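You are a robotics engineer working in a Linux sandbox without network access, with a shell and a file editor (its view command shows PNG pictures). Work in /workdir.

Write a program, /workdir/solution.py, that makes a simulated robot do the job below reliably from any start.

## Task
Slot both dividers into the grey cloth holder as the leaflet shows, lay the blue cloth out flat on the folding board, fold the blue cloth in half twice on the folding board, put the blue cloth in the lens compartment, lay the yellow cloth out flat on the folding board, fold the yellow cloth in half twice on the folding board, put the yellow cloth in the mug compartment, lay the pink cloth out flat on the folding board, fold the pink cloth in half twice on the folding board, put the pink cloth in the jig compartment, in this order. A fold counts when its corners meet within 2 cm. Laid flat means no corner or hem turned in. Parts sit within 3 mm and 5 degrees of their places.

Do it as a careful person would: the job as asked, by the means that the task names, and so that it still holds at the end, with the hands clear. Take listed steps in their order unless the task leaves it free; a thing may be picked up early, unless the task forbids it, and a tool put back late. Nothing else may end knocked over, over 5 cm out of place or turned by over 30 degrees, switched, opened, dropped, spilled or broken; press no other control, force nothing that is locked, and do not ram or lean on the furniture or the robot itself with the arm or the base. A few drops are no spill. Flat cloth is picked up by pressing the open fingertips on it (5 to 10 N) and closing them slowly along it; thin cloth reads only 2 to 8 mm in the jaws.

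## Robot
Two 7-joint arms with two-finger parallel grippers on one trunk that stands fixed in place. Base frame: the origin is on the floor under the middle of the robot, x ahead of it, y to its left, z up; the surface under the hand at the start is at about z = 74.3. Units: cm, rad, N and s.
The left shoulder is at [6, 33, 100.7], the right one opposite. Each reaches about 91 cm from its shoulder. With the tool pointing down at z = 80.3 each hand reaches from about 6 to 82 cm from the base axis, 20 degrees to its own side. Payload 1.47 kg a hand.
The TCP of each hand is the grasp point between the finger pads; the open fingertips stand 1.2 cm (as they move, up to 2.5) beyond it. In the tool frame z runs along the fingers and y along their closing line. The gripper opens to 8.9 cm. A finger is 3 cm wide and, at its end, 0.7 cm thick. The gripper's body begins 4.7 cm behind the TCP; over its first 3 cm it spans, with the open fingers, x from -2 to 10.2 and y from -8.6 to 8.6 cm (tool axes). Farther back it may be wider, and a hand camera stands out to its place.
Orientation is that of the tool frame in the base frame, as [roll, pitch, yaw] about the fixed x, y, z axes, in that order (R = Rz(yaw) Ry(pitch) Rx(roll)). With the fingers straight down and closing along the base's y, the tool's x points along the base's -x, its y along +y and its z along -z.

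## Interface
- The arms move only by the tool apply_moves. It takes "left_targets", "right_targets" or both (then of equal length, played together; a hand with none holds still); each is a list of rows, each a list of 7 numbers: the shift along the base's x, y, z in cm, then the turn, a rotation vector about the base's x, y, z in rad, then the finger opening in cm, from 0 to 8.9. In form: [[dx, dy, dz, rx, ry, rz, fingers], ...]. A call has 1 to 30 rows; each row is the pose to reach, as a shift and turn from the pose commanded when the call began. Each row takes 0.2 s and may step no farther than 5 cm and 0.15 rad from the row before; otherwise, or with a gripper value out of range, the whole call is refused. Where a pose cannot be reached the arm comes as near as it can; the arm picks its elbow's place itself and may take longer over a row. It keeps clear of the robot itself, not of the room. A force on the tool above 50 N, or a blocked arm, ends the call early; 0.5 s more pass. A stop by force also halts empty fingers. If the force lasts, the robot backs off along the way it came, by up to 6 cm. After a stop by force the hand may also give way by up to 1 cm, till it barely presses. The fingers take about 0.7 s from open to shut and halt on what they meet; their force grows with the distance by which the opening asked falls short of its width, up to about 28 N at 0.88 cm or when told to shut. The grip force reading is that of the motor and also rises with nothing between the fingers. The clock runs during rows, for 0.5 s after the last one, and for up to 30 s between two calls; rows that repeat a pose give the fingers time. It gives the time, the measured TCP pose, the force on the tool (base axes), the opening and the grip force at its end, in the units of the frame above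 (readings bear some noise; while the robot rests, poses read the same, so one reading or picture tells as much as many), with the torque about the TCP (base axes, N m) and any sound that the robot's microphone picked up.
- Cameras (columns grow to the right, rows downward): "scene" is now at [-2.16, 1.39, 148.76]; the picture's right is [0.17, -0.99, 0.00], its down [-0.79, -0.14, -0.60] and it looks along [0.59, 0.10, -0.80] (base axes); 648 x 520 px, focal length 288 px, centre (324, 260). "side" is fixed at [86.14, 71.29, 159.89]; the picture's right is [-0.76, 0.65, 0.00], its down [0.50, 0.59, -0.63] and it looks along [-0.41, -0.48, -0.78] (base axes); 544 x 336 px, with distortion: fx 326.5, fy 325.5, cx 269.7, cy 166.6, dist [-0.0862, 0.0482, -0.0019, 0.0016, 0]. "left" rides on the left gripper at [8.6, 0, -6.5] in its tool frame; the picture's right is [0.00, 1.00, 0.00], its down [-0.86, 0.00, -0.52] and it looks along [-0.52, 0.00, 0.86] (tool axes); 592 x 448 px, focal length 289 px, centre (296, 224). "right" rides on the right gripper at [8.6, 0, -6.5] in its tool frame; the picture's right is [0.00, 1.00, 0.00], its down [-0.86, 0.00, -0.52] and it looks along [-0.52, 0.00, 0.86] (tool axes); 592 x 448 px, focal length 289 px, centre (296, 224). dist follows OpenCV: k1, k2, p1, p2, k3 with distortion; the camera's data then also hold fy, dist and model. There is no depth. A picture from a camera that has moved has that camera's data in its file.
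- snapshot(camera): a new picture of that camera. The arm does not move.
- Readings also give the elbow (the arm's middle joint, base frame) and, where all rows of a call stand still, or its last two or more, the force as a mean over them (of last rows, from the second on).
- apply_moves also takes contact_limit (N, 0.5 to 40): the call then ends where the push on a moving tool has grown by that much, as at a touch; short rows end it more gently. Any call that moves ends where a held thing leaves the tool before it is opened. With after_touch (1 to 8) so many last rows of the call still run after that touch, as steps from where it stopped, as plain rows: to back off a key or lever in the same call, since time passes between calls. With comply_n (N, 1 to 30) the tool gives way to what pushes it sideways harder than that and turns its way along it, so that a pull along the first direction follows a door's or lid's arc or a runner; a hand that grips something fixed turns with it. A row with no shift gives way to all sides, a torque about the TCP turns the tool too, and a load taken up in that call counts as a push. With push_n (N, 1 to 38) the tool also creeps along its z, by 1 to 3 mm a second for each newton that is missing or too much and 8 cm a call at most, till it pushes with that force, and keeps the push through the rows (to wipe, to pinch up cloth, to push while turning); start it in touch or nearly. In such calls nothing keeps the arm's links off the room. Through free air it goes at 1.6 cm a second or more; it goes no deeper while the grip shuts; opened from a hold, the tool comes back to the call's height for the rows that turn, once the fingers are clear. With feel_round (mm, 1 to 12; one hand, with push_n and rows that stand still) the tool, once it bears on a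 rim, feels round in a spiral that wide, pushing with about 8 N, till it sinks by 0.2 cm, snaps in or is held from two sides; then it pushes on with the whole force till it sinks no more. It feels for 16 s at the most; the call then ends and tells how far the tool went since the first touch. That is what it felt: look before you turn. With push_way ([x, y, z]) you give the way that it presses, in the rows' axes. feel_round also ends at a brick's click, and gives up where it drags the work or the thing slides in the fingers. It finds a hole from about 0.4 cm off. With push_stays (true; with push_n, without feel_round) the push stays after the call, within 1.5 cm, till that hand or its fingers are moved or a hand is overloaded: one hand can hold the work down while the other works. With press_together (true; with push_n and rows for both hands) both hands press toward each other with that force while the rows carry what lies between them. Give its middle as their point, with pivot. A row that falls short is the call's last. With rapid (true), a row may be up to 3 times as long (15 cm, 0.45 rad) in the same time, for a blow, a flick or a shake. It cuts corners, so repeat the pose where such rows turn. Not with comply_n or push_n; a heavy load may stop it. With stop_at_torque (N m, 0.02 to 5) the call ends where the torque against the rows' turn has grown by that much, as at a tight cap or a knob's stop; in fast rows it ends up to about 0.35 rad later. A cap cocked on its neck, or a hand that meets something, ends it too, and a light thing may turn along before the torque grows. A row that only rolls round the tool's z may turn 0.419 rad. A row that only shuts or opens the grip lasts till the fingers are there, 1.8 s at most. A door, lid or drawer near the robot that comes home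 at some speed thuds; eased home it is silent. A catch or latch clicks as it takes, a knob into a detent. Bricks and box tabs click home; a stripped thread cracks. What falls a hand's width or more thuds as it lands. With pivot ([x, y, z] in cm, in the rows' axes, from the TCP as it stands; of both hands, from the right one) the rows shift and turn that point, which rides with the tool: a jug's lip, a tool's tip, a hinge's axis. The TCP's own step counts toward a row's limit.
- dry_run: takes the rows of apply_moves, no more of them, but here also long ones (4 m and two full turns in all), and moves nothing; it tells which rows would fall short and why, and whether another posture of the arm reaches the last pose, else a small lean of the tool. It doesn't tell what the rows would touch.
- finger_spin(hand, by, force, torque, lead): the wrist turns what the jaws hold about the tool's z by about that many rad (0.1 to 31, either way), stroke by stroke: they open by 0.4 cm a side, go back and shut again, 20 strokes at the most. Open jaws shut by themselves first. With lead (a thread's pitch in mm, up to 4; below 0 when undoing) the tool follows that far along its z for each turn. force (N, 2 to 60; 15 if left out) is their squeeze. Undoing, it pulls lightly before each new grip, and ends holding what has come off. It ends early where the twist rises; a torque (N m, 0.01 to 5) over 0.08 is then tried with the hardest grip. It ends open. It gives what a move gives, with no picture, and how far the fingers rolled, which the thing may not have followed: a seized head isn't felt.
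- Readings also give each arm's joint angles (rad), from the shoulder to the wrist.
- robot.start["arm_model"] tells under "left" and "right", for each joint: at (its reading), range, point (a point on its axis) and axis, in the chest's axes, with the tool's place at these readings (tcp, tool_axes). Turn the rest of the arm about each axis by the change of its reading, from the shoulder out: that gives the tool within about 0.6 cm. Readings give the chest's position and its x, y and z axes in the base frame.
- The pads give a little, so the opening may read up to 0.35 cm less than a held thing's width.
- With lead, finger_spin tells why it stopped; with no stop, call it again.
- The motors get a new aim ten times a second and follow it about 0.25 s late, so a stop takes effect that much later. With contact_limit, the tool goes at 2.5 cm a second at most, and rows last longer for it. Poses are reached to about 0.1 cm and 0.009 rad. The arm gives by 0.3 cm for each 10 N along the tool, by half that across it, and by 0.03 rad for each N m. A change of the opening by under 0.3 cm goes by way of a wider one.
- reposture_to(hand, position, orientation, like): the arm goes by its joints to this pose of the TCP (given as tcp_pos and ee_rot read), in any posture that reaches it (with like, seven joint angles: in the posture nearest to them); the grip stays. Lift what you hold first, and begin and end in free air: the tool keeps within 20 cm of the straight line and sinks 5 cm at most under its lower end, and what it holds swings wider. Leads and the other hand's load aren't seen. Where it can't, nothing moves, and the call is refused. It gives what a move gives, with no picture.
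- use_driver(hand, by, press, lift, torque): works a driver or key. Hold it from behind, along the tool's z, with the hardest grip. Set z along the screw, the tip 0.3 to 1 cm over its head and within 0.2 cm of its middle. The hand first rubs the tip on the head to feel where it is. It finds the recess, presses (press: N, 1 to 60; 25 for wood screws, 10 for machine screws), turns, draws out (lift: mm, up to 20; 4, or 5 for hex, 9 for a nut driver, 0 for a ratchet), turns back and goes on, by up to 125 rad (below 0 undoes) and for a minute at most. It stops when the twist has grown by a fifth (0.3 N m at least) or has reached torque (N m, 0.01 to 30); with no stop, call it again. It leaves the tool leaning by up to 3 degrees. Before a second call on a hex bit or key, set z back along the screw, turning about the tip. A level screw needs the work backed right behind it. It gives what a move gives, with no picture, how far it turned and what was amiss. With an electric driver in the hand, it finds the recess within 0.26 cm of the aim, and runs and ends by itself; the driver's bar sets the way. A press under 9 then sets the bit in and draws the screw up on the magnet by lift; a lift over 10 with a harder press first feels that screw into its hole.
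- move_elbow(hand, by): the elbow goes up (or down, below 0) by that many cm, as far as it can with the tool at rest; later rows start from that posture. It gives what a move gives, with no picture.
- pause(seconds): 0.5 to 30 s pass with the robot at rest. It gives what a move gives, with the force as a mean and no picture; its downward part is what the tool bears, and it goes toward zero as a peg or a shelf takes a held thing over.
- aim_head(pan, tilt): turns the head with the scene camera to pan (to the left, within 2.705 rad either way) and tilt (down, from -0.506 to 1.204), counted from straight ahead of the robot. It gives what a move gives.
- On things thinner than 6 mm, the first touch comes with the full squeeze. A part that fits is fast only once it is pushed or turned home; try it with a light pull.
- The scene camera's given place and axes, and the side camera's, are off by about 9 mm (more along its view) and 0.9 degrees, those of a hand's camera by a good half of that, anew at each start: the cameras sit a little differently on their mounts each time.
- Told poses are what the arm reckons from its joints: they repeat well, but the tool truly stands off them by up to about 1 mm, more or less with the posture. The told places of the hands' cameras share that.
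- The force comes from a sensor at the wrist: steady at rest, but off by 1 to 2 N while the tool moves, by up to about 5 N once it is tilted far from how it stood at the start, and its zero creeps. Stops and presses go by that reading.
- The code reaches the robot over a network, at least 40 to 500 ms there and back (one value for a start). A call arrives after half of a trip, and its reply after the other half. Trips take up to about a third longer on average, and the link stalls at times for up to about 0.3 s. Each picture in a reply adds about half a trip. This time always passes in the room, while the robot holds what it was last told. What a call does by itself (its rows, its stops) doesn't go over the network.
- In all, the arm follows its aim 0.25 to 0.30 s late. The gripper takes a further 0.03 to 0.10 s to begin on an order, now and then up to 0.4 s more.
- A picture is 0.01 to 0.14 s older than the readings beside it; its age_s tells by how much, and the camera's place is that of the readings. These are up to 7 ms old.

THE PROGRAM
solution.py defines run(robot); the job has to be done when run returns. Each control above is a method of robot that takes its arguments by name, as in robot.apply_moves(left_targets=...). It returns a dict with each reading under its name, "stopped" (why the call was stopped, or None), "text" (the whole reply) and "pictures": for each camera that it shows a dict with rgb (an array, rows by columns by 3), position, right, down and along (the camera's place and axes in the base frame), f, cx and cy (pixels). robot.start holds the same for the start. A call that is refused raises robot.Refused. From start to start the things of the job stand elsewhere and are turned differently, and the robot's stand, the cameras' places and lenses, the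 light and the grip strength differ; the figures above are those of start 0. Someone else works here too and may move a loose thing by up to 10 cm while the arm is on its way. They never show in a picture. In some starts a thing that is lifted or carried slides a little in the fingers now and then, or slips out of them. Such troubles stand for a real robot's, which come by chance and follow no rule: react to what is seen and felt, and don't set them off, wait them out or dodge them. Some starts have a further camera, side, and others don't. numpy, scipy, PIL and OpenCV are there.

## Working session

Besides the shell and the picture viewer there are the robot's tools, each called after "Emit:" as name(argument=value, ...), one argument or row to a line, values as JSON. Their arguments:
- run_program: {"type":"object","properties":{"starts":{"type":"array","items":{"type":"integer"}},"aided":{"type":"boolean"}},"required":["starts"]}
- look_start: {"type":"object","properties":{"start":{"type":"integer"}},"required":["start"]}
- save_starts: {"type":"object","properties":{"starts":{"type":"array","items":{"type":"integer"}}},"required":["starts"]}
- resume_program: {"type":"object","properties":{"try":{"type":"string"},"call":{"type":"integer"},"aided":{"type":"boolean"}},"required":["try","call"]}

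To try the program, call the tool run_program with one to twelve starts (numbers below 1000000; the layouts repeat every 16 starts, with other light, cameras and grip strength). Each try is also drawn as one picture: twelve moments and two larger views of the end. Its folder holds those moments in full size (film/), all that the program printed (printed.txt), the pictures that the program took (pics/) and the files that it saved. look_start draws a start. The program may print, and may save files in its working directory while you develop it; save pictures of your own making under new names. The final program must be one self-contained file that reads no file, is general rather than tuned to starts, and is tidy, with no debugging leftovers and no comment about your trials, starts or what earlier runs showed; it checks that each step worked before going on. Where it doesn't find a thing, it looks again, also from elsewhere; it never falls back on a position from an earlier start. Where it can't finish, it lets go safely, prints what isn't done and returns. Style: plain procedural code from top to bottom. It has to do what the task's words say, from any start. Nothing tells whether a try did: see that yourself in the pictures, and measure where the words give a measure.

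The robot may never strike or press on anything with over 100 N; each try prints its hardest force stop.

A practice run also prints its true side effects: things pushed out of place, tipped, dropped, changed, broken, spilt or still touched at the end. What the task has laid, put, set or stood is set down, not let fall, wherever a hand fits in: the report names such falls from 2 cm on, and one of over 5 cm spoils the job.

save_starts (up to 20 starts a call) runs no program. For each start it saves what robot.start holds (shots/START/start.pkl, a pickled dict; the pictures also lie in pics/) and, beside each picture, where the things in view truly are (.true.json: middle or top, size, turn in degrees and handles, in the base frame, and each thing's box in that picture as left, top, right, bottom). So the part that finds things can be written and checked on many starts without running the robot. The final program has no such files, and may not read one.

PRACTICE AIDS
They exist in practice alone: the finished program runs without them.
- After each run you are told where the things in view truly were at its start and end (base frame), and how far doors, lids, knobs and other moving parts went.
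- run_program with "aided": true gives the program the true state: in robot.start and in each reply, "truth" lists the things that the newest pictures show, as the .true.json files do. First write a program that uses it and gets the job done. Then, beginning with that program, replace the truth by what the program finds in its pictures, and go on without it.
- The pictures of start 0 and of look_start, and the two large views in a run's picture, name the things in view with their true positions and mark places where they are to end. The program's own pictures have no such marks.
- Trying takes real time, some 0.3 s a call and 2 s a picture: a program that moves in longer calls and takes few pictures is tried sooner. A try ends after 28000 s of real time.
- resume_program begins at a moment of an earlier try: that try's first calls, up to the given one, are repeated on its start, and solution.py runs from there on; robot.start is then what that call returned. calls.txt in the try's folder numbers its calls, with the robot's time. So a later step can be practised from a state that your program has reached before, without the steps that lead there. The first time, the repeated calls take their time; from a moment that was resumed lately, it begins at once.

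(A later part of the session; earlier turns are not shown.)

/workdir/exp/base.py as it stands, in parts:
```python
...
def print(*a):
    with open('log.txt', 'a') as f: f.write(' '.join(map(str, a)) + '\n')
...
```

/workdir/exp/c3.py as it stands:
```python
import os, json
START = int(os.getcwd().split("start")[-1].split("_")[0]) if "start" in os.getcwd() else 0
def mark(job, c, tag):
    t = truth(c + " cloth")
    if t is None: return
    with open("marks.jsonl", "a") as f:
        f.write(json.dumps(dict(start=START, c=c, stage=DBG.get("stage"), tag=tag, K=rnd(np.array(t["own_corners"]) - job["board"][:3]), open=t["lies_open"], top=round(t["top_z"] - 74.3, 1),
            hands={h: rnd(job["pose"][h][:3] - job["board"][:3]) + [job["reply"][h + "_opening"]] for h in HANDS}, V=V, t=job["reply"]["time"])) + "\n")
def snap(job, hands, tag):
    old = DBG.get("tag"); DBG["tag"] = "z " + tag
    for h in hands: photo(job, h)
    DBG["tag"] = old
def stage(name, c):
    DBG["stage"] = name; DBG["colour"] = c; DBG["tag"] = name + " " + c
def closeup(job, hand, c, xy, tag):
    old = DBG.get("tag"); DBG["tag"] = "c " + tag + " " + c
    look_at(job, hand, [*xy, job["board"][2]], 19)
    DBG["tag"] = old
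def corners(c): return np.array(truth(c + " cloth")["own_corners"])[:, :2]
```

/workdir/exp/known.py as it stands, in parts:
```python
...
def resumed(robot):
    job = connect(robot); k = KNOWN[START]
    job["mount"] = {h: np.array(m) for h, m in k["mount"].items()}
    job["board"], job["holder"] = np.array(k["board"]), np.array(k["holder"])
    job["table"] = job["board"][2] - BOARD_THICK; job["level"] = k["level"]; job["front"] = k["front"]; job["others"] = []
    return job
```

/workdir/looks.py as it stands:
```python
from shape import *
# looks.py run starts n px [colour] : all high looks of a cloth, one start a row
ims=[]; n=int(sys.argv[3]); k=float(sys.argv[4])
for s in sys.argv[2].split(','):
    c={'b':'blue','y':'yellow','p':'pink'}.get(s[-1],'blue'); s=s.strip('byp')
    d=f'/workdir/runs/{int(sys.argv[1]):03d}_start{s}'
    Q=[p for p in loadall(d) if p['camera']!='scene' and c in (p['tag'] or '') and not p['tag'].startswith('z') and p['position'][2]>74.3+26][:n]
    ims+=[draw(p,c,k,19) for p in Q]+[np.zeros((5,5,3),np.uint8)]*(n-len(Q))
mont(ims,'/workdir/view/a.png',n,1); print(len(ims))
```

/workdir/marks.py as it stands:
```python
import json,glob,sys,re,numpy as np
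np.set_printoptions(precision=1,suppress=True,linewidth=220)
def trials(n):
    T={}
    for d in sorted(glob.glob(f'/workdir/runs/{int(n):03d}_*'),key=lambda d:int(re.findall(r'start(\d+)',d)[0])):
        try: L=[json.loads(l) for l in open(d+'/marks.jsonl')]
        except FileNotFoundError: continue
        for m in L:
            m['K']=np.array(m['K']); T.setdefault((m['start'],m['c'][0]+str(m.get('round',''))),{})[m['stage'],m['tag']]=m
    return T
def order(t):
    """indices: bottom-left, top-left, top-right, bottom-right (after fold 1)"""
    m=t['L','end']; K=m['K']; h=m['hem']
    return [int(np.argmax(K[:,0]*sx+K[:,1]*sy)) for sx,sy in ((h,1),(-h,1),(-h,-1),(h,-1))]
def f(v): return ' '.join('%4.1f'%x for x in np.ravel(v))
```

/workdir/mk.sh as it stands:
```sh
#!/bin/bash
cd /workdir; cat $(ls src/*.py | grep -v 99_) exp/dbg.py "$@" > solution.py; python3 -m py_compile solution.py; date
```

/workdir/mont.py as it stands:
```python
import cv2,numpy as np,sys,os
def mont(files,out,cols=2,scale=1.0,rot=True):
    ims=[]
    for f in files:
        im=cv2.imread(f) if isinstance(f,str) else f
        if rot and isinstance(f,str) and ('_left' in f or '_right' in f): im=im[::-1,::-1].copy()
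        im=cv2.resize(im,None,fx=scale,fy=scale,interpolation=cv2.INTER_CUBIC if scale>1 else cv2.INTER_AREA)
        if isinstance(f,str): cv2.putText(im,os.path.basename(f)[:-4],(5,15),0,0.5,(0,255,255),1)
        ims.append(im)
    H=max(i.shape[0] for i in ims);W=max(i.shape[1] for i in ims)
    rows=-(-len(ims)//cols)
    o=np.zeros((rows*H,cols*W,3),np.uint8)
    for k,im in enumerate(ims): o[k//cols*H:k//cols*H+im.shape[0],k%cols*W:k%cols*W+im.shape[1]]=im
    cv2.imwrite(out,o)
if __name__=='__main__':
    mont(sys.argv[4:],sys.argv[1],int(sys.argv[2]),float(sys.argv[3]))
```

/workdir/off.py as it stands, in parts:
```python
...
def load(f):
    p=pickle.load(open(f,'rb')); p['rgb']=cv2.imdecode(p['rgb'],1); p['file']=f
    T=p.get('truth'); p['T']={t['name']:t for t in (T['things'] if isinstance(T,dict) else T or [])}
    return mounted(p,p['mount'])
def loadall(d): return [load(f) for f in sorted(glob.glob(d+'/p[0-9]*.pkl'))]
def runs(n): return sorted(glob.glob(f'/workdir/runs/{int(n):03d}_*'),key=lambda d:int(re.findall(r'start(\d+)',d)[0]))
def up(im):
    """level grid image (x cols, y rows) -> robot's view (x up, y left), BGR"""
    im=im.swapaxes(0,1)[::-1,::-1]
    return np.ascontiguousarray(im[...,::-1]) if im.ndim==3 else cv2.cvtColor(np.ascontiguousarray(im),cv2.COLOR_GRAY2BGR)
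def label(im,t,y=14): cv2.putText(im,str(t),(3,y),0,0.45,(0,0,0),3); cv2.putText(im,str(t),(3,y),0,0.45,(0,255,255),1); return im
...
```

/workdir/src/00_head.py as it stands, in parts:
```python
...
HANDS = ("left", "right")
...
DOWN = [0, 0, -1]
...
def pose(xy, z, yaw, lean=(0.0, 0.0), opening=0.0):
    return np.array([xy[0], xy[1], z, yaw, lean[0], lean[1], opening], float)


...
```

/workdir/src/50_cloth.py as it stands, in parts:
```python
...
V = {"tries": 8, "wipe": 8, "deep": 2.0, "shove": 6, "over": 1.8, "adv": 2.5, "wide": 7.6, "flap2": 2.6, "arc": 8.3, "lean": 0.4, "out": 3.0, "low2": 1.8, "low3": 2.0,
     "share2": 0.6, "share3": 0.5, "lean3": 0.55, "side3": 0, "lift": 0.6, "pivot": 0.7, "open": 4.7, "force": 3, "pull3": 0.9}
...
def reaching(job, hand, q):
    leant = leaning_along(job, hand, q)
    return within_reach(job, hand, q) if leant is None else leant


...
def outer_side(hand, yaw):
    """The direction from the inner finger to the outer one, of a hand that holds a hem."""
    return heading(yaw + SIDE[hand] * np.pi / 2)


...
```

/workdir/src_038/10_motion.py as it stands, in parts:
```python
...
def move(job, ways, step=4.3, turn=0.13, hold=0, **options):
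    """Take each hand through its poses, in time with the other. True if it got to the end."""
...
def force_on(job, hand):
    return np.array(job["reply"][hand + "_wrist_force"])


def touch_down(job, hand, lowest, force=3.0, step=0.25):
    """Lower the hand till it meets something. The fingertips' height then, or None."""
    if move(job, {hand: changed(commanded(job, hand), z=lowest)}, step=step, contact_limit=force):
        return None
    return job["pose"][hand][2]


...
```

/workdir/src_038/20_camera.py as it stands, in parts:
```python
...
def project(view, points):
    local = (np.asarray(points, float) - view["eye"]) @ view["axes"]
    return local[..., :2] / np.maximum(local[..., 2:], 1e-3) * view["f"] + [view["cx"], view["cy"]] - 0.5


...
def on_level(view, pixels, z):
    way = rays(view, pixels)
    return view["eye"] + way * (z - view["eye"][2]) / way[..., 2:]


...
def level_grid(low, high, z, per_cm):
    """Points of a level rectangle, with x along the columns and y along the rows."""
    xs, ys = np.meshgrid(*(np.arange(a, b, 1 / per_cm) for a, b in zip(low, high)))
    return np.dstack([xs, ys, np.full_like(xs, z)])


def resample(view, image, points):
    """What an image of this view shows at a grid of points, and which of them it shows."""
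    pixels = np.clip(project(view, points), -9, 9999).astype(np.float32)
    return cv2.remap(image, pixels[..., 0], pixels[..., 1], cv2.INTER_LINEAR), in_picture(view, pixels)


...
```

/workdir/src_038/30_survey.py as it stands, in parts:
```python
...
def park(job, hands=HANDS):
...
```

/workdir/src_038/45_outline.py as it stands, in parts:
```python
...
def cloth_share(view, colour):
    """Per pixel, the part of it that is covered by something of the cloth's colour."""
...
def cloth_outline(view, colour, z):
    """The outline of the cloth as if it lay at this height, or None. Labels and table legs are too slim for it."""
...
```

```bash
cd /workdir && cat > d40b.py <<'E'
from marks import *
T=trials(sys.argv[1])
for k,t in T.items():
    if ('F1','end') not in t: continue
    K=t['L','end']['K']; i=[int(np.argmax(K[:,0]*sx+K[:,1]*sy)) for sx,sy in ((-1,1),(1,1),(1,-1),(-1,-1))]
    n=lambda K,a,b:np.linalg.norm(K[a]-K[b])
    s='%3d%s'%k+' L near %.1f far %.1f'%(n(K[i],0,3),n(K[i],1,2))
    for tag in ('servo','open','end'):
        K=t['F1',tag]['K'][i]; s+=' | %s bot %.1f top %.1f'%(tag,n(K,0,3),n(K,1,2))
    if ('F2','end') in t:
        g=lambda tag:t['F2',tag]['K'][i]; H=lambda tag:np.array(t['F2',tag]['hands']['left']); V=t['F2','ready']['V']; a,b,c,d=np.array(V['fig'])
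        p=a+V['share2']*(b-a)
        s+=' | sh %.2f p-b %s flap %s y %s c-BL %s botmove %s'%(V['share2'],f(p-b),f((g('end')[2:]-H('held')[:3])[:,0]-(p-b)[0]),f((g('end')[2:]-H('held')[:3])[:,1]+(p-b)[1]),f(c-g('ready')[0,:2]),f((g('end')-g('ready'))[0,:2]))
    print(s)
E
python3 d40b.py 40; ls shots/0 shots/0/pics; cat shots/0/pics/*scene.true.json | python3 -c "
import json,sys
d=json.load(sys.stdin)
for t in (d['things'] if isinstance(d,dict) else d):
    if 'cloth' in t['name'] or 'compart' in t['name']: print(t)
"; grep photo runs/040_start0/log.txt | head -30 | cut -c1-60 | tr '\n' ';'
```

```text
  0b L near 25.0 far 25.4 | servo bot 25.4 top 17.6 | open bot 26.2 top 25.5 | end bot 26.1 top 25.4 | sh 0.55 p-b  0.4  5.6 flap  3.1  3.0 y  0.9  0.3 c-BL  0.2  0.1 botmove  0.0 -0.1
  1b L near 24.1 far 25.3 | servo bot 24.1 top 17.2 | open bot 25.7 top 21.6 | end bot 25.6 top 21.0 | sh 0.55 p-b  0.3  5.7 flap  3.2  2.8 y  0.8 -0.2 c-BL  0.3  0.1 botmove  0.0 -0.3
  2b L near 24.6 far 25.6 | servo bot 25.0 top 17.1 | open bot 26.3 top 24.0 | end bot 26.3 top 24.1 | sh 0.70 p-b  0.1  3.8 flap  3.3  3.2 y  0.7  0.2 c-BL  0.1  0.1 botmove -0.5 -0.4
  4b L near 24.2 far 24.5 | servo bot 24.2 top 17.8 | open bot 25.8 top 25.3 | end bot 25.5 top 24.9 | sh 0.55 p-b -0.1  5.5 flap  2.5  2.4 y -0.6 -0.4 c-BL -0.0  0.4 botmove -0.2 -0.1
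  5b L near 24.7 far 25.4 | servo bot 24.5 top 17.6 | open bot 25.8 top 25.7 | end bot 25.8 top 25.3 | sh 0.70 p-b -0.2  3.6 flap  2.9  2.4 y -0.1  0.2 c-BL -0.1  0.2 botmove  0.0  0.0
  6b L near 25.1 far 25.6 | servo bot 24.6 top 17.2 | open bot 25.7 top 23.9 | end bot 25.9 top 24.0 | sh 0.55 p-b  0.0  5.7 flap  3.8  3.4 y  0.4 -0.3 c-BL  0.0 -0.4 botmove  0.1  0.0
  7b L near 18.6 far 18.0 | servo bot 20.0 top 15.7 | open bot 21.2 top 23.0 | end bot 20.9 top 23.4 | sh 0.70 p-b  1.1  3.1 flap  2.6 -16.8 y -0.2  4.4 c-BL -0.1 -1.6 botmove  0.1  0.1
  9b L near 24.1 far 25.4 | servo bot 24.1 top 17.8 | open bot 24.1 top 24.3 | end bot 24.5 top 24.0 | sh 0.70 p-b -0.2  3.6 flap  3.8  1.2 y  0.0  0.1 c-BL -0.2  0.3 botmove -0.2 -0.2
 10b L near 25.8 far 24.2 | servo bot 25.8 top 17.8 | open bot 25.8 top 24.7 | end bot 25.9 top 24.7 | sh 0.55 p-b -0.8  5.7 flap  3.8  3.6 y  0.3  0.5 c-BL -0.1  0.2 botmove  0.1 -0.1
 13b L near 25.8 far 25.2 | servo bot 25.7 top 17.8 | open bot 25.8 top 25.3 | end bot 26.0 top 25.2 | sh 0.70 p-b -0.0  3.7 flap  2.9  1.3 y  0.0 -0.4 c-BL -0.2 -0.8 botmove -0.1  0.0
 14b L near 25.1 far 25.7 | servo bot 25.2 top 17.1 | open bot 26.3 top 24.7 | end bot 26.0 top 25.0 | sh 0.55 p-b  0.1  5.3 flap  3.2  3.5 y  1.0 -0.3 c-BL  0.1  0.4 botmove -0.4 -0.3
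 15b L near 20.9 far 24.6 | servo bot 24.2 top 18.5 | open bot 24.8 top 23.0 | end bot 24.8 top 23.9 | sh 0.70 p-b  0.0  3.3 flap  0.1  2.4 y  3.3  4.4 c-BL  1.7 -1.6 botmove -0.3 -0.2
shots/0:
pics
start.pkl

shots/0/pics:
000_left.json
000_left.png
000_left.true.json
000_right.json
000_right.png
000_right.true.json
000_scene.json
000_scene.png
000_scene.true.json
000_side.json
000_side.png
000_side.true.json
{'name': 'blue cloth', 'centre': [42.8, 45.5, 75.4], 'corners': [[33.3, 38.0, 74.4], [47.3, 36.5, 75.2], [54.5, 53.0, 74.2], [35.3, 55.5, 74.1]], 'top_z': 80.4, 'own_corners': [[47.9, 37.5, 75.8], [54.5, 53.0, 74.2], [35.3, 55.5, 74.1], [33.3, 38.0, 74.4]], 'lies_open': 0.47, 'box': [166, 244, 240, 305]}
{'name': 'lens compartment', 'top': [43.9, -14.9, 74.4], 'size': [16.6, 16.6], 'yaw': 90.0}
{'name': 'yellow cloth', 'centre': [54.8, 43.5, 75.5], 'corners': [[49.6, 49.2, 74.1], [49.5, 34.4, 74.1], [59.9, 35.5, 76.7], [60.0, 52.2, 74.8]], 'top_z': 78.5, 'own_corners': [[49.5, 34.4, 74.1], [58.7, 34.6, 74.1], [60.0, 50.8, 74.1], [49.6, 49.2, 74.1]], 'lies_open': 0.31, 'box': [203, 228, 255, 266]}
{'name': 'mug compartment', 'top': [43.9, -32.1, 74.4], 'size': [16.6, 16.6], 'yaw': 90.0}
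{'name': 'pink cloth', 'centre': [71.1, 47.4, 75.2], 'corners': [[64.4, 56.0, 74.1], [61.1, 38.3, 74.1], [81.6, 38.5, 74.7], [78.9, 58.6, 74.1]], 'top_z': 78.1, 'own_corners': [[81.6, 38.5, 74.7], [78.9, 58.6, 74.1], [64.4, 56.0, 74.1], [61.1, 38.3, 74.1]], 'lies_open': 0.51, 'box': [203, 194, 263, 233]}
{'name': 'jig compartment', 'top': [61.1, -14.9, 74.4], 'size': [16.6, 16.6], 'yaw': 90.0}
  #2 photo p001 scene L blue;  #4 photo p002 left L blue;  #16 photo p003 left L blue;  #18 photo p004 left L blue;  #19 photo p005 right L blue;  #40 photo p006 left L blue;  #42 photo p007 left L blue;  #43 photo p008 right L blue;  #64 photo p009 left L blue;  #72 photo p010 left L blue;  #74 photo p011 left L blue;  #75 photo p012 right L blue;  #96 photo p013 left L blue;  #98 photo p014 left L blue;  #99 photo p015 right L blue;  #120 photo p016 left L blue;  #122 photo p017 left F1 blue;  #123 photo p018 right F1 blue;  #132 photo p019 left F1 blue;  #133 photo p020 right F1 blue;  #146 photo p021 left F1 blue;  #154 photo p022 left F2 blue;  #159 photo p023 left z scoop;  #161 photo p024 left z held;  #169 photo p025 left F2 blue;  #178 photo p026 right S0 blue;  #183 photo p027 right z scoop;  #185 photo p028 right z up;  #189 photo p029 right z held;  #194 photo p030 left S0 blue;
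```

```bash
cd /workdir && cat off.py shape.py | head -70; for s in 1 2 6 5 14 10; do echo $s $(grep "photo.*\(F1\|F2\) blue" runs/040_start$s/log.txt | awk '{print $3 $4 $5}'); done
```

```text
"""offline helpers: loads src/*.py into this namespace"""
import glob,pickle,os,sys,re
exec(''.join(open(f).read() for f in sorted(glob.glob('/workdir/src/*.py'))))
from mont import mont
np.set_printoptions(precision=2,suppress=True,linewidth=200)
def load(f):
    p=pickle.load(open(f,'rb')); p['rgb']=cv2.imdecode(p['rgb'],1); p['file']=f
    T=p.get('truth'); p['T']={t['name']:t for t in (T['things'] if isinstance(T,dict) else T or [])}
    return mounted(p,p['mount'])
def loadall(d): return [load(f) for f in sorted(glob.glob(d+'/p[0-9]*.pkl'))]
def runs(n): return sorted(glob.glob(f'/workdir/runs/{int(n):03d}_*'),key=lambda d:int(re.findall(r'start(\d+)',d)[0]))
def up(im):
    """level grid image (x cols, y rows) -> robot's view (x up, y left), BGR"""
    im=im.swapaxes(0,1)[::-1,::-1]
    return np.ascontiguousarray(im[...,::-1]) if im.ndim==3 else cv2.cvtColor(np.ascontiguousarray(im),cv2.COLOR_GRAY2BGR)
def label(im,t,y=14): cv2.putText(im,str(t),(3,y),0,0.45,(0,0,0),3); cv2.putText(im,str(t),(3,y),0,0.45,(0,255,255),1); return im
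def pic(p): return label(np.ascontiguousarray(p['rgb'][::-1,::-1,::-1] if p['camera']!='scene' else p['rgb'][...,::-1]),f"{p['file'][-17:-4]} {p['tag']}")
from off import *
# shape.py dirs tags cols px half
def draw(p,c,k,R,z=74.5,text=None):
    o=cloth_outline(p,c,z)
    cen=on_level(p,np.array([296,160.]),74.3)[:2] if o is None else (o.min(0)+o.max(0))/2
    g=level_grid(cen-R,cen+R-1e-3,z,k); im=up(resample(p,p['rgb'],g)[0]); n=im.shape[0]
    P=lambda q:(np.round((n-1-(np.asarray(q)[...,:2]-(cen-R))*k)[...,::-1]*8)).astype(np.int32)
    t=p['T'].get(c+' cloth')
    if o is not None:
        cv2.polylines(im,[P(o)],True,(255,255,255),1,cv2.LINE_AA,3)
        C=corners_of(o)
        for e in sorted(edges_of(o),key=lambda e:e['flaw'])[:3]:
            a,b=e['ends']; m=(a+b)/2*0.8+0.2*cen
            cv2.putText(im,f"{e['flaw']:.1f}",tuple(int(v) for v in P(m)//8+[-10,4]),0,0.4,(0,255,0),1)
        for x in C:
            cv2.circle(im,tuple(int(v) for v in P(x['place'])),16,(0,255,255),1,cv2.LINE_AA,3)
            cv2.putText(im,f"{x['flaw']:.1f}",tuple(int(v) for v in P(x['place']*0.8+0.2*cen)//8+[-10,4]),0,0.35,(255,255,255),1)
        label(im,f"{area_of(o)/676:.2f}/{t['lies_open'] if t else ''}",n-5)
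    if t:
        for q in t['own_corners']: cv2.circle(im,tuple(int(v) for v in P(on_level(p,project(p,q),z))),16,(0,0,255),-1,cv2.LINE_AA,3)
    return label(im,text or f"{p['file'].split('start')[-1][:-4]} {p['tag']}")
def which(p):
    for c in LABELS:
        if c in p['tag']: return c
    cen=on_level(p,np.array([296,160.]),74.3)
    return min((c for c in LABELS if c+' cloth' in p['T']),key=lambda c:np.linalg.norm(p['T'][c+' cloth']['centre']-cen))
if __name__=='__main__':
    ims=[]; tags=sys.argv[2].split(','); cols=int(sys.argv[3]); k=float(sys.argv[4]); R=float(sys.argv[5])
    for d in sum([runs(n) if n.isdigit() else glob.glob('/workdir/runs/'+n) for n in sys.argv[1].split(',')],[]):
        for p in loadall(d):
            if p['tag'] and any(re.match(t,p['tag']) for t in tags) and p['camera']!='scene': ims.append(draw(p,which(p),k,R))
    mont(ims,'/workdir/view/a.png',cols,1); print(len(ims))
1 p008leftF1 p009rightF1 p010leftF1 p011rightF1 p012rightF1 p013leftF2 p014leftF2 p017leftF2
2 p008leftF1 p009rightF1 p010leftF1 p011rightF1 p012rightF1 p013leftF2 p016rightF2
6 p008leftF1 p009rightF1 p010leftF1 p011rightF1 p012leftF1 p013leftF2 p016leftF2
5 p007leftF1 p008rightF1 p009leftF1 p010rightF1 p011leftF1 p012rightF2 p015leftF2
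14 p008leftF1 p009rightF1 p010leftF1 p011rightF1 p012leftF1 p013leftF2 p016leftF2
10 p008leftF1 p009rightF1 p010leftF1 p011rightF1 p012leftF1 p013rightF2 p016leftF2
```

```bash
cd /workdir && cat > cc.py <<'E'
from off import *
# cc.py run cols px halfx halfy start[c]:ids  -> contrast-stretched grey top views with true corners
ims=[]; k=float(sys.argv[3]); R=np.array([float(sys.argv[4]),float(sys.argv[5])])
for a in sys.argv[6:]:
    s,ids=a.split(':'); c={'b':'blue','y':'yellow','p':'pink'}.get(s[-1],'blue'); s=s.strip('byp')
    for i in ids.split(','):
        p=load(f'runs/{int(sys.argv[1]):03d}_start{s}/p{int(i):03d}.pkl'); z=74.8
        o=cloth_outline(p,c,z); cen=(o.min(0)+o.max(0))/2
        g=level_grid(cen-R,cen+R-1e-3,z,k); im=resample(p,cv2.GaussianBlur(p['rgb'].astype(np.float32).mean(2),(0,0),0.6),g)[0]
        m=cv2.erode((resample(p,cloth_share(p,c),g)[0]>0.9).astype(np.uint8),np.ones((5,5)))>0
        med=np.median(im[m]); im=up(np.clip(150+400*(im/med-1),0,255).astype(np.uint8)); n=np.array(im.shape[:2])
        P=lambda q:(np.round((n-1-(np.asarray(q)[...,:2]-(cen-R))*k)[...,::-1]*8)).astype(np.int32)
        t=p['T'].get(c+' cloth')
        if t:
            for q in t['own_corners']: cv2.circle(im,tuple(int(v) for v in P(on_level(p,project(p,q),z))),12,(0,0,255),-1,cv2.LINE_AA,3)
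        ims.append(label(im,f"{s} {i}"))
mont(ims,'view/a.png',int(sys.argv[2]),1)
E
python3 cc.py 40 3 15 9 15 1:12 2:12 6:12 5:11 14:12 10:12 1:17 2:16 6:16 5:15 14:16 10:16
```

```text
(no output)
```

View /workdir/view/a.png

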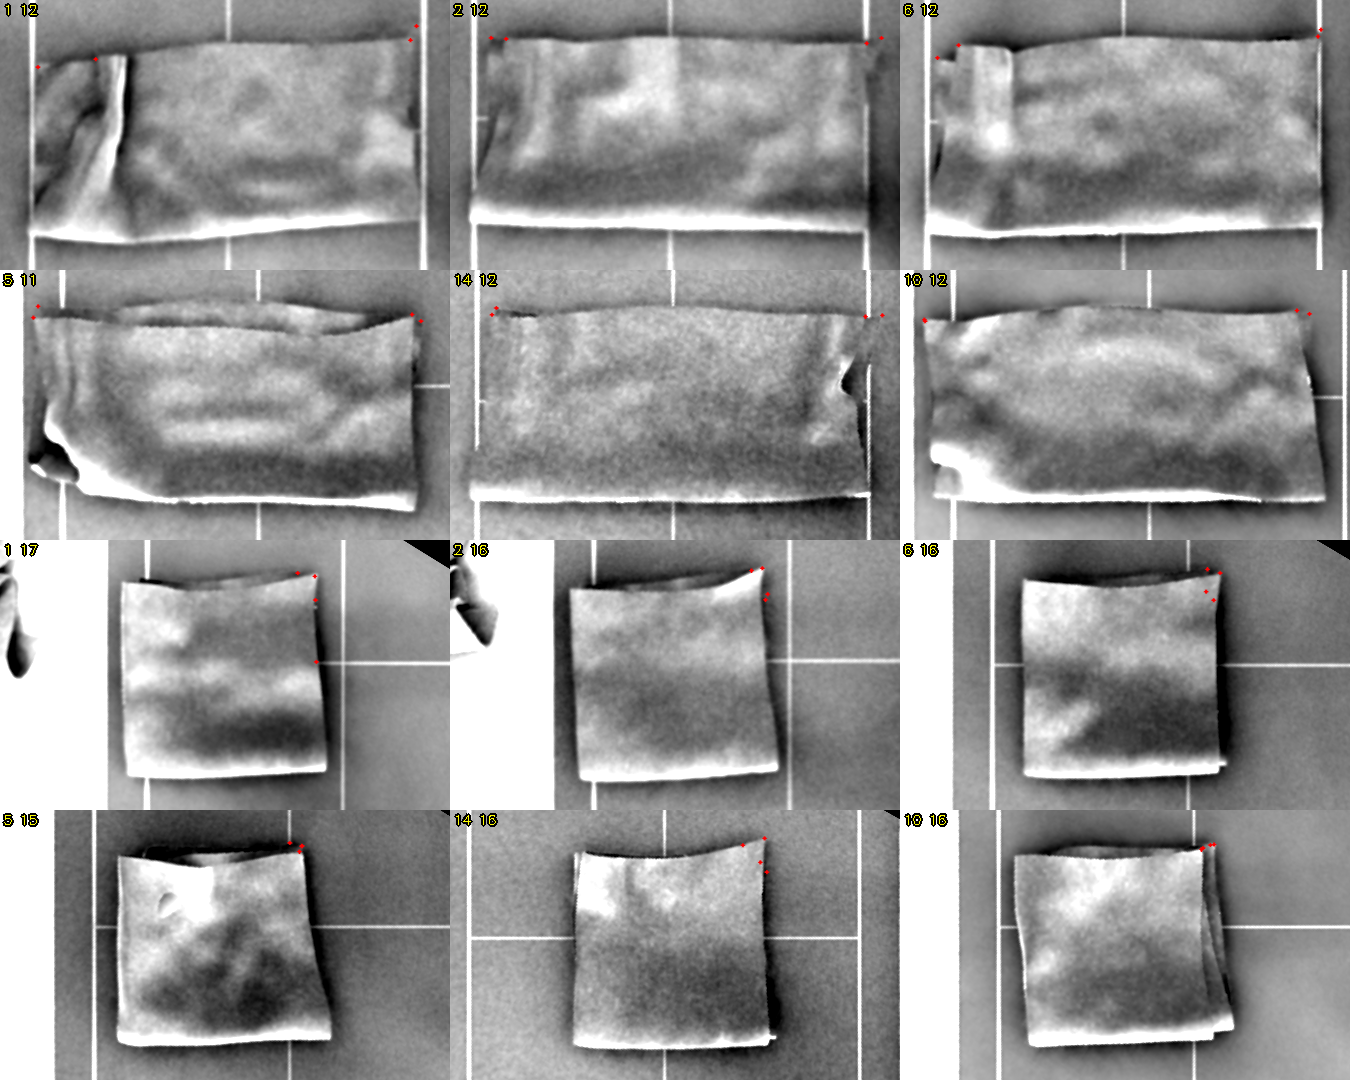

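```bash
cd /workdir && grep -n "push_n" src_017/50* src_018/5* exp/e9.py exp/e8.py 2>/dev/null | cut -c1-200 | head; cat > s40.py <<'E'
from off import *
import json
for d in runs(40):
    M=[json.loads(l) for l in open(d+'/marks.jsonl')]
    P=loadall(d); ups=[i for i,p in enumerate(P) if p['tag']=='z up']; U=[m for m in M if m['tag']=='up']
    for i,m in zip(ups,U):
        V=m['V']
        if V['side3'] not in (1,2): continue
        t={x['tag']:np.array(x['K']) for x in M if x['stage']==m['stage']}
        D=lambda K:np.linalg.norm((K[:,None]-K[None])[...,:2],axis=2).max()
        if D(t['ready'])>3: continue
        p=P[i]; c=p['T'].get('blue cloth'); h=p['pose']['right']; e=P[i+2]['T']['blue cloth']; g=P[i+1]['pose']['right']
        o=cloth_outline(P[i+2],'blue',75.1)
        print(d[-7:],m['stage'],V['side3'],V['share3'],V['pivot'],V['low3'],'hang',c['centre']-h[:3],'end',o.min(0)-g[:2],o.max(0)-g[:2],'D',np.array([D(t[k]) for k in ('ready','pinched','held','end')]),'z',t['ready'][:,2].max(),t['end'][:,2].max(),i+3)
E
python3 s40.py
```

```text
src_017/50_cloth.py:120:    send(job, {hand: rows}, push_n=force, push_way=[0, 0, -1])
src_017/50_cloth.py:130:    send(job, {hand: rows}, push_n=2, push_way=[0, 0, -1])
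src_017/50_cloth.py:223:        move(job, {hand: last}, step=0.8, turn=0.07, push_n=3, push_way=[0, 0, -1])
src_018/50_cloth.py:113:    send(job, {hand: [row_between(q, q + change - changes[0]) for change in changes[1:]]}, push_n=force, push_way=[0, 0, -1])
src_018/50_cloth.py:240:        move(job, {hand: last}, step=0.8, turn=0.07, push_n=3, push_way=[0, 0, -1])
exp/e8.py:37:        move(job, {h: changed(job["pose"][h], by=(2 * sx, -2))}, step=0.5, push_n=[1.5, 3, 5][L % 3], push_way=[0, 0, -1]); rise(job, [h], 80)
_start4 S0 2 0.25 0.0 1.2 hang [ 0.44 -1.9  -4.62] end [-3.57 -8.6 ] [10.29  6.68] D [1.12 1.04 1.12 1.32] z 0.33 2.13 27
_start4 S2 1 0.75 0.35 1.2 hang [ 0.05  2.56 -5.21] end [-4.27 -3.78] [10.25  9.81] D [1.32 1.2  1.2  1.3 ] z 0.33 1.73 37
_start5 S0 1 0.75 0.35 1.2 hang [-0.24  2.35 -4.59] end [-5.65 -4.26] [9.53 8.74] D [1.84 1.51 1.49 1.25] z 0.81 1.51 20
start10 S1 2 0.25 0.0 1.2 hang [ 0.67 -1.97 -4.68] end [ -2.58 -10.23] [10.52  4.47] D [1.46 1.51 1.43 1.66] z 0.72 1.22 26
start10 S3 1 0.75 0.35 1.2 hang [ 0.3   2.37 -5.04] end [-4.4  -4.73] [9.   9.15] D [1.8  1.62 1.46 1.48] z 0.82 1.82 36
start14 S0 2 0.25 0.7 1.2 hang [ 0.04 -2.42 -4.61] end [-5.02 -9.09] [8.06 4.21] D [2.41 1.61 1.7  1.53] z 0.91 2.81 22
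start14 S2 1 0.75 0.0 1.2 hang [ 0.5   2.21 -4.19] end [-3.29 -4.37] [9.91 9.23] D [1.17 0.81 0.81 1.28] z 0.71 1.41 33
```

```bash
cd /workdir && python3 cc.py 40 4 14 9.5 9.5 4:37 5:20 10:36 14:33 4:27 10:26 14:22
```

```text
(no output)
```

View /workdir/view/a.png

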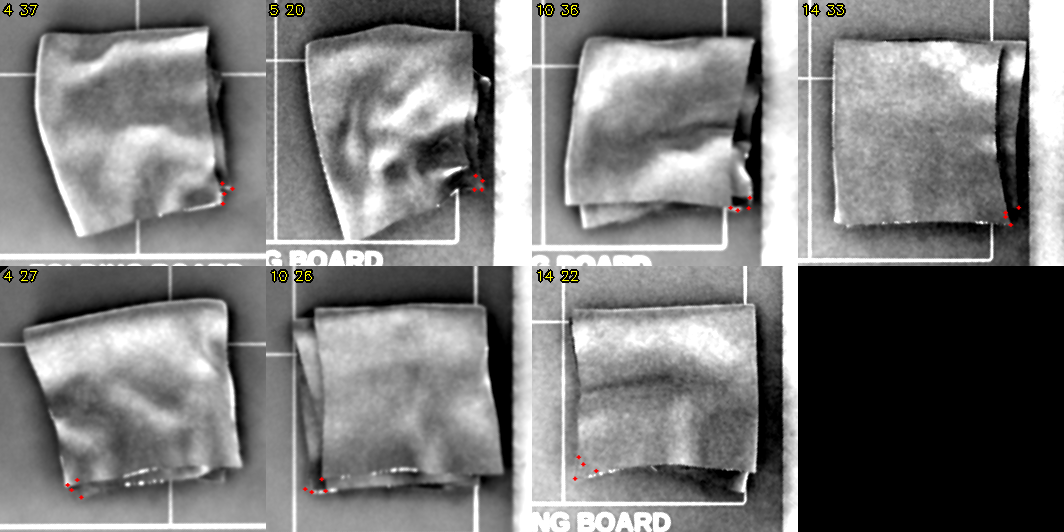

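```bash
cd /workdir && python3 looks.py 40 0,13,15,4,7 8 5 && cat > exp/e18.py <<'E'
def run(robot):
    job = resumed(robot); b = job["board"]
    park(job)
    way = lambda t, z: {h: reaching(job, h, pose(b[:2] + 10 * outer_side(h, t), z, t)) for h in HANDS}
    move(job, way(0.8, b[2] + 10)); move(job, way(0.8, b[2] + 1))
    for h in HANDS: touch_down(job, h, b[2] - 1)
    try:
        W = [way(t, b[2]) for t in [0.8] * 3 + list(np.linspace(0.8, -0.8, 17))]
        print(move(job, {h: [w[h] for w in W] for h in HANDS}, step=1.2, hold=1, push_n=5, push_way=DOWN), job["reply"]["text"][-300:])
        print([(job["pose"][h], force_on(job, h)) for h in HANDS])
    except robot.Refused as e: print("refused", e)
E
./mk.sh exp/c3.py exp/known.py exp/e18.py
```

```text
40
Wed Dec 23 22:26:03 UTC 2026
```

View /workdir/view/a.png

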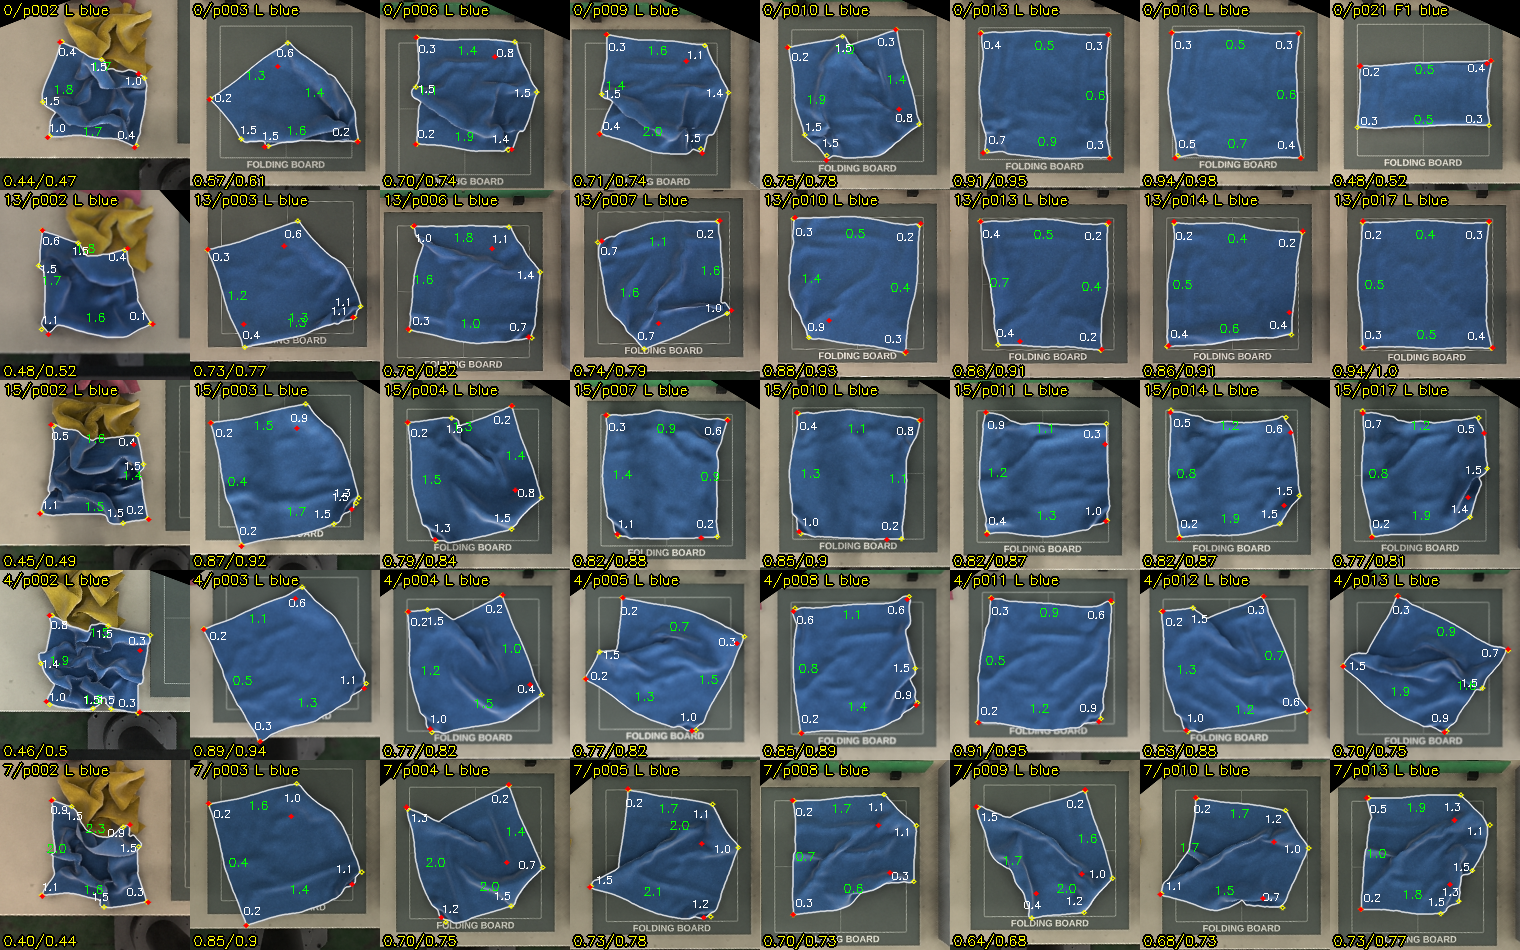

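Emit:
run_program(
  starts=[0,13],
  aided=true,
)

```text
start 0: the program ran to its end; ended at 21 s after 6 calls; force stops 0; side effects: none; picture: runs/041_start0/film.png
truly, at the start (base frame, cm): green divider middle [69.0, 13.5, 76.6], turned -90.0 degrees; orange divider middle [73.0, 13.5, 76.6], turned -90.0 degrees; blue cloth middle [42.8, 45.5, 75.4], its own corners [[47.9, 37.5, 75.8], [54.5, 53.0, 74.2], [35.3, 55.5, 74.1], [33.3, 38.0, 74.4]], 47% lying open; folding board top [50.0, 13.5, 74.3], turned 90.0 degrees; lens compartment top [43.9, -14.9, 74.4], turned 90.0 degrees; yellow cloth middle [54.8, 43.5, 75.5], its own corners [[49.5, 34.4, 74.1], [58.7, 34.6, 74.1], [60.0, 50.8, 74.1], [49.6, 49.2, 74.1]], 31% lying open; mug compartment top [43.9, -32.1, 74.4], turned 90.0 degrees; pink cloth middle [71.1, 47.4, 75.2], its own corners [[81.6, 38.5, 74.7], [78.9, 58.6, 74.1], [64.4, 56.0, 74.1], [61.1, 38.3, 74.1]], 51% lying open; jig compartment top [61.1, -14.9, 74.4], turned 90.0 degrees
truly, at the end (base frame, cm): green divider middle [69.0, 13.5, 76.6], turned -90.0 degrees; orange divider middle [73.0, 13.5, 76.6], turned -90.0 degrees; blue cloth middle [42.8, 45.5, 75.4], its own corners [[47.9, 37.5, 75.8], [54.5, 53.0, 74.2], [35.3, 55.5, 74.1], [33.3, 38.0, 74.4]], 47% lying open; folding board top [50.0, 13.5, 74.3], turned 90.0 degrees; lens compartment top [43.9, -14.9, 74.4], turned 90.0 degrees; yellow cloth middle [54.8, 43.5, 75.5], its own corners [[49.5, 34.4, 74.1], [58.7, 34.6, 74.1], [60.0, 50.8, 74.1], [49.6, 49.2, 74.1]], 31% lying open; mug compartment top [43.9, -32.1, 74.4], turned 90.0 degrees; pink cloth middle [71.1, 47.4, 75.2], its own corners [[81.6, 38.5, 74.7], [78.9, 58.6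, 74.1], [64.4, 56.0, 74.1], [61.1, 38.3, 74.1]], 51% lying open; jig compartment top [61.1, -14.9, 74.4], turned 90.0 degrees; leaflet middle [88.6, 15.2, 87.3], turned -96.0 degrees
True ght_elbow: [18.1, -18.2, 123.5]
left joints allow a turn about the tool's z of: [3.142, -4.189]
right joints allow a turn about the tool's z of: [2.094, -5.236]
chest position: [-0.01, 0.01, 100.71]
chest axes: [[1.0, 0.0, 0.0001], [0.0, 1.0, 0.0], [-0.0001, 0.0, 1.0]]
head pan, tilt: [0.171, 0.929]
[(array([ 5.72589625e+01,  2.03789842e+01,  7.43700004e+01, -7.96000000e-01,
       -4.23488643e-04, -4.14602999e-04,  0.00000000e+00]), array([-0.9,  2. ,  3.1])), (array([ 4.27635455e+01,  6.38695809e+00,  7.42700432e+01, -8.03005593e-01,
       -2.63450951e-03, -5.32325954e-03,  0.00000000e+00]), array([ 0.6, -1.6,  4.5]))]

start 13: the program ran to its end; ended at 19 s after 6 calls; force stops 0; side effects: none; picture: runs/041_start13/film.png
truly, at the start (base frame, cm): green divider middle [59.0, -31.5, 76.6], turned -90.0 degrees; orange divider middle [63.0, -31.5, 76.6], turned -90.0 degrees; blue cloth middle [34.0, 3.1, 75.6], its own corners [[41.7, -4.7, 76.8], [45.8, 12.1, 74.1], [25.0, 10.7, 75.1], [26.9, -10.1, 74.3]], 52% lying open; folding board top [40.0, -31.5, 74.3], turned 90.0 degrees; lens compartment top [33.9, -59.9, 74.4], turned 90.0 degrees; yellow cloth middle [44.8, -1.5, 75.5], its own corners [[39.0, -10.4, 74.1], [48.7, -10.4, 74.1], [50.0, 5.8, 74.1], [39.6, 4.2, 74.1]], 31% lying open; mug compartment top [33.9, -77.1, 74.4], turned 90.0 degrees; pink cloth middle [60.9, 2.4, 75.3], its own corners [[67.2, -5.4, 75.4], [72.3, 10.6, 74.1], [51.2, 9.8, 74.4], [50.9, -7.6, 74.1]], 48% lying open; jig compartment top [51.1, -59.9, 74.4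], turned 90.0 degrees; leaflet middle [79.0, -22.8, 87.3], turned -83.0 degrees
truly, at the end (base frame, cm): green divider middle [59.0, -31.5, 76.6], turned -90.0 degrees; orange divider middle [63.0, -31.5, 76.6], turned -90.0 degrees; blue cloth middle [34.0, 3.1, 75.6], its own corners [[41.7, -4.7, 76.8], [45.8, 12.1, 74.1], [25.0, 10.7, 75.1], [26.9, -10.1, 74.3]], 52% lying open; folding board top [40.0, -31.5, 74.3], turned 90.0 degrees; lens compartment top [33.9, -59.9, 74.4], turned 90.0 degrees; yellow cloth middle [44.8, -1.5, 75.5], its own corners [[39.0, -10.4, 74.1], [48.7, -10.4, 74.1], [50.0, 5.8, 74.1], [39.6, 4.2, 74.1]], 31% lying open; mug compartment top [33.9, -77.1, 74.4], turned 90.0 degrees; pink cloth middle [60.9, 2.4, 75.3], its own corners [[67.2, -5.4, 75.4], [72.3, 10.6, 74.1], [51.2, 9.8, 74.4], [50.9, -7.6, 74.1]], 48% lying open; jig compartment top [51.1, -59.9, 74.4], turned 90.0 degrees; leaflet middle [79.0, -22.8, 87.3], turned -83.0 degrees
True ow: [6.2, -31.79, 130.39]
left joints allow a turn about the tool's z of: [3.491, -2.967]
right joints allow a turn about the tool's z of: [2.967, -3.84]
chest position: [-0.02, 0.02, 100.7]
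chest axes: [[1.0, 0.0, 0.0001], [0.0, 1.0, -0.0001], [-0.0001, 0.0001, 1.0]]
head pan, tilt: [-0.473, 1.023]
[(array([ 4.71063142e+01, -2.44538676e+01,  7.42300158e+01, -8.00000000e-01,
        2.57721194e-03,  2.50302586e-03,  0.00000000e+00]), array([-1.3,  2.1,  4.5])), (array([ 3.27797435e+01, -3.84574410e+01,  7.43000207e+01, -8.05996407e-01,
        3.97695950e-03,  1.04447871e-03,  0.00000000e+00]), array([ 2.5, -1.8,  5.5]))]
```

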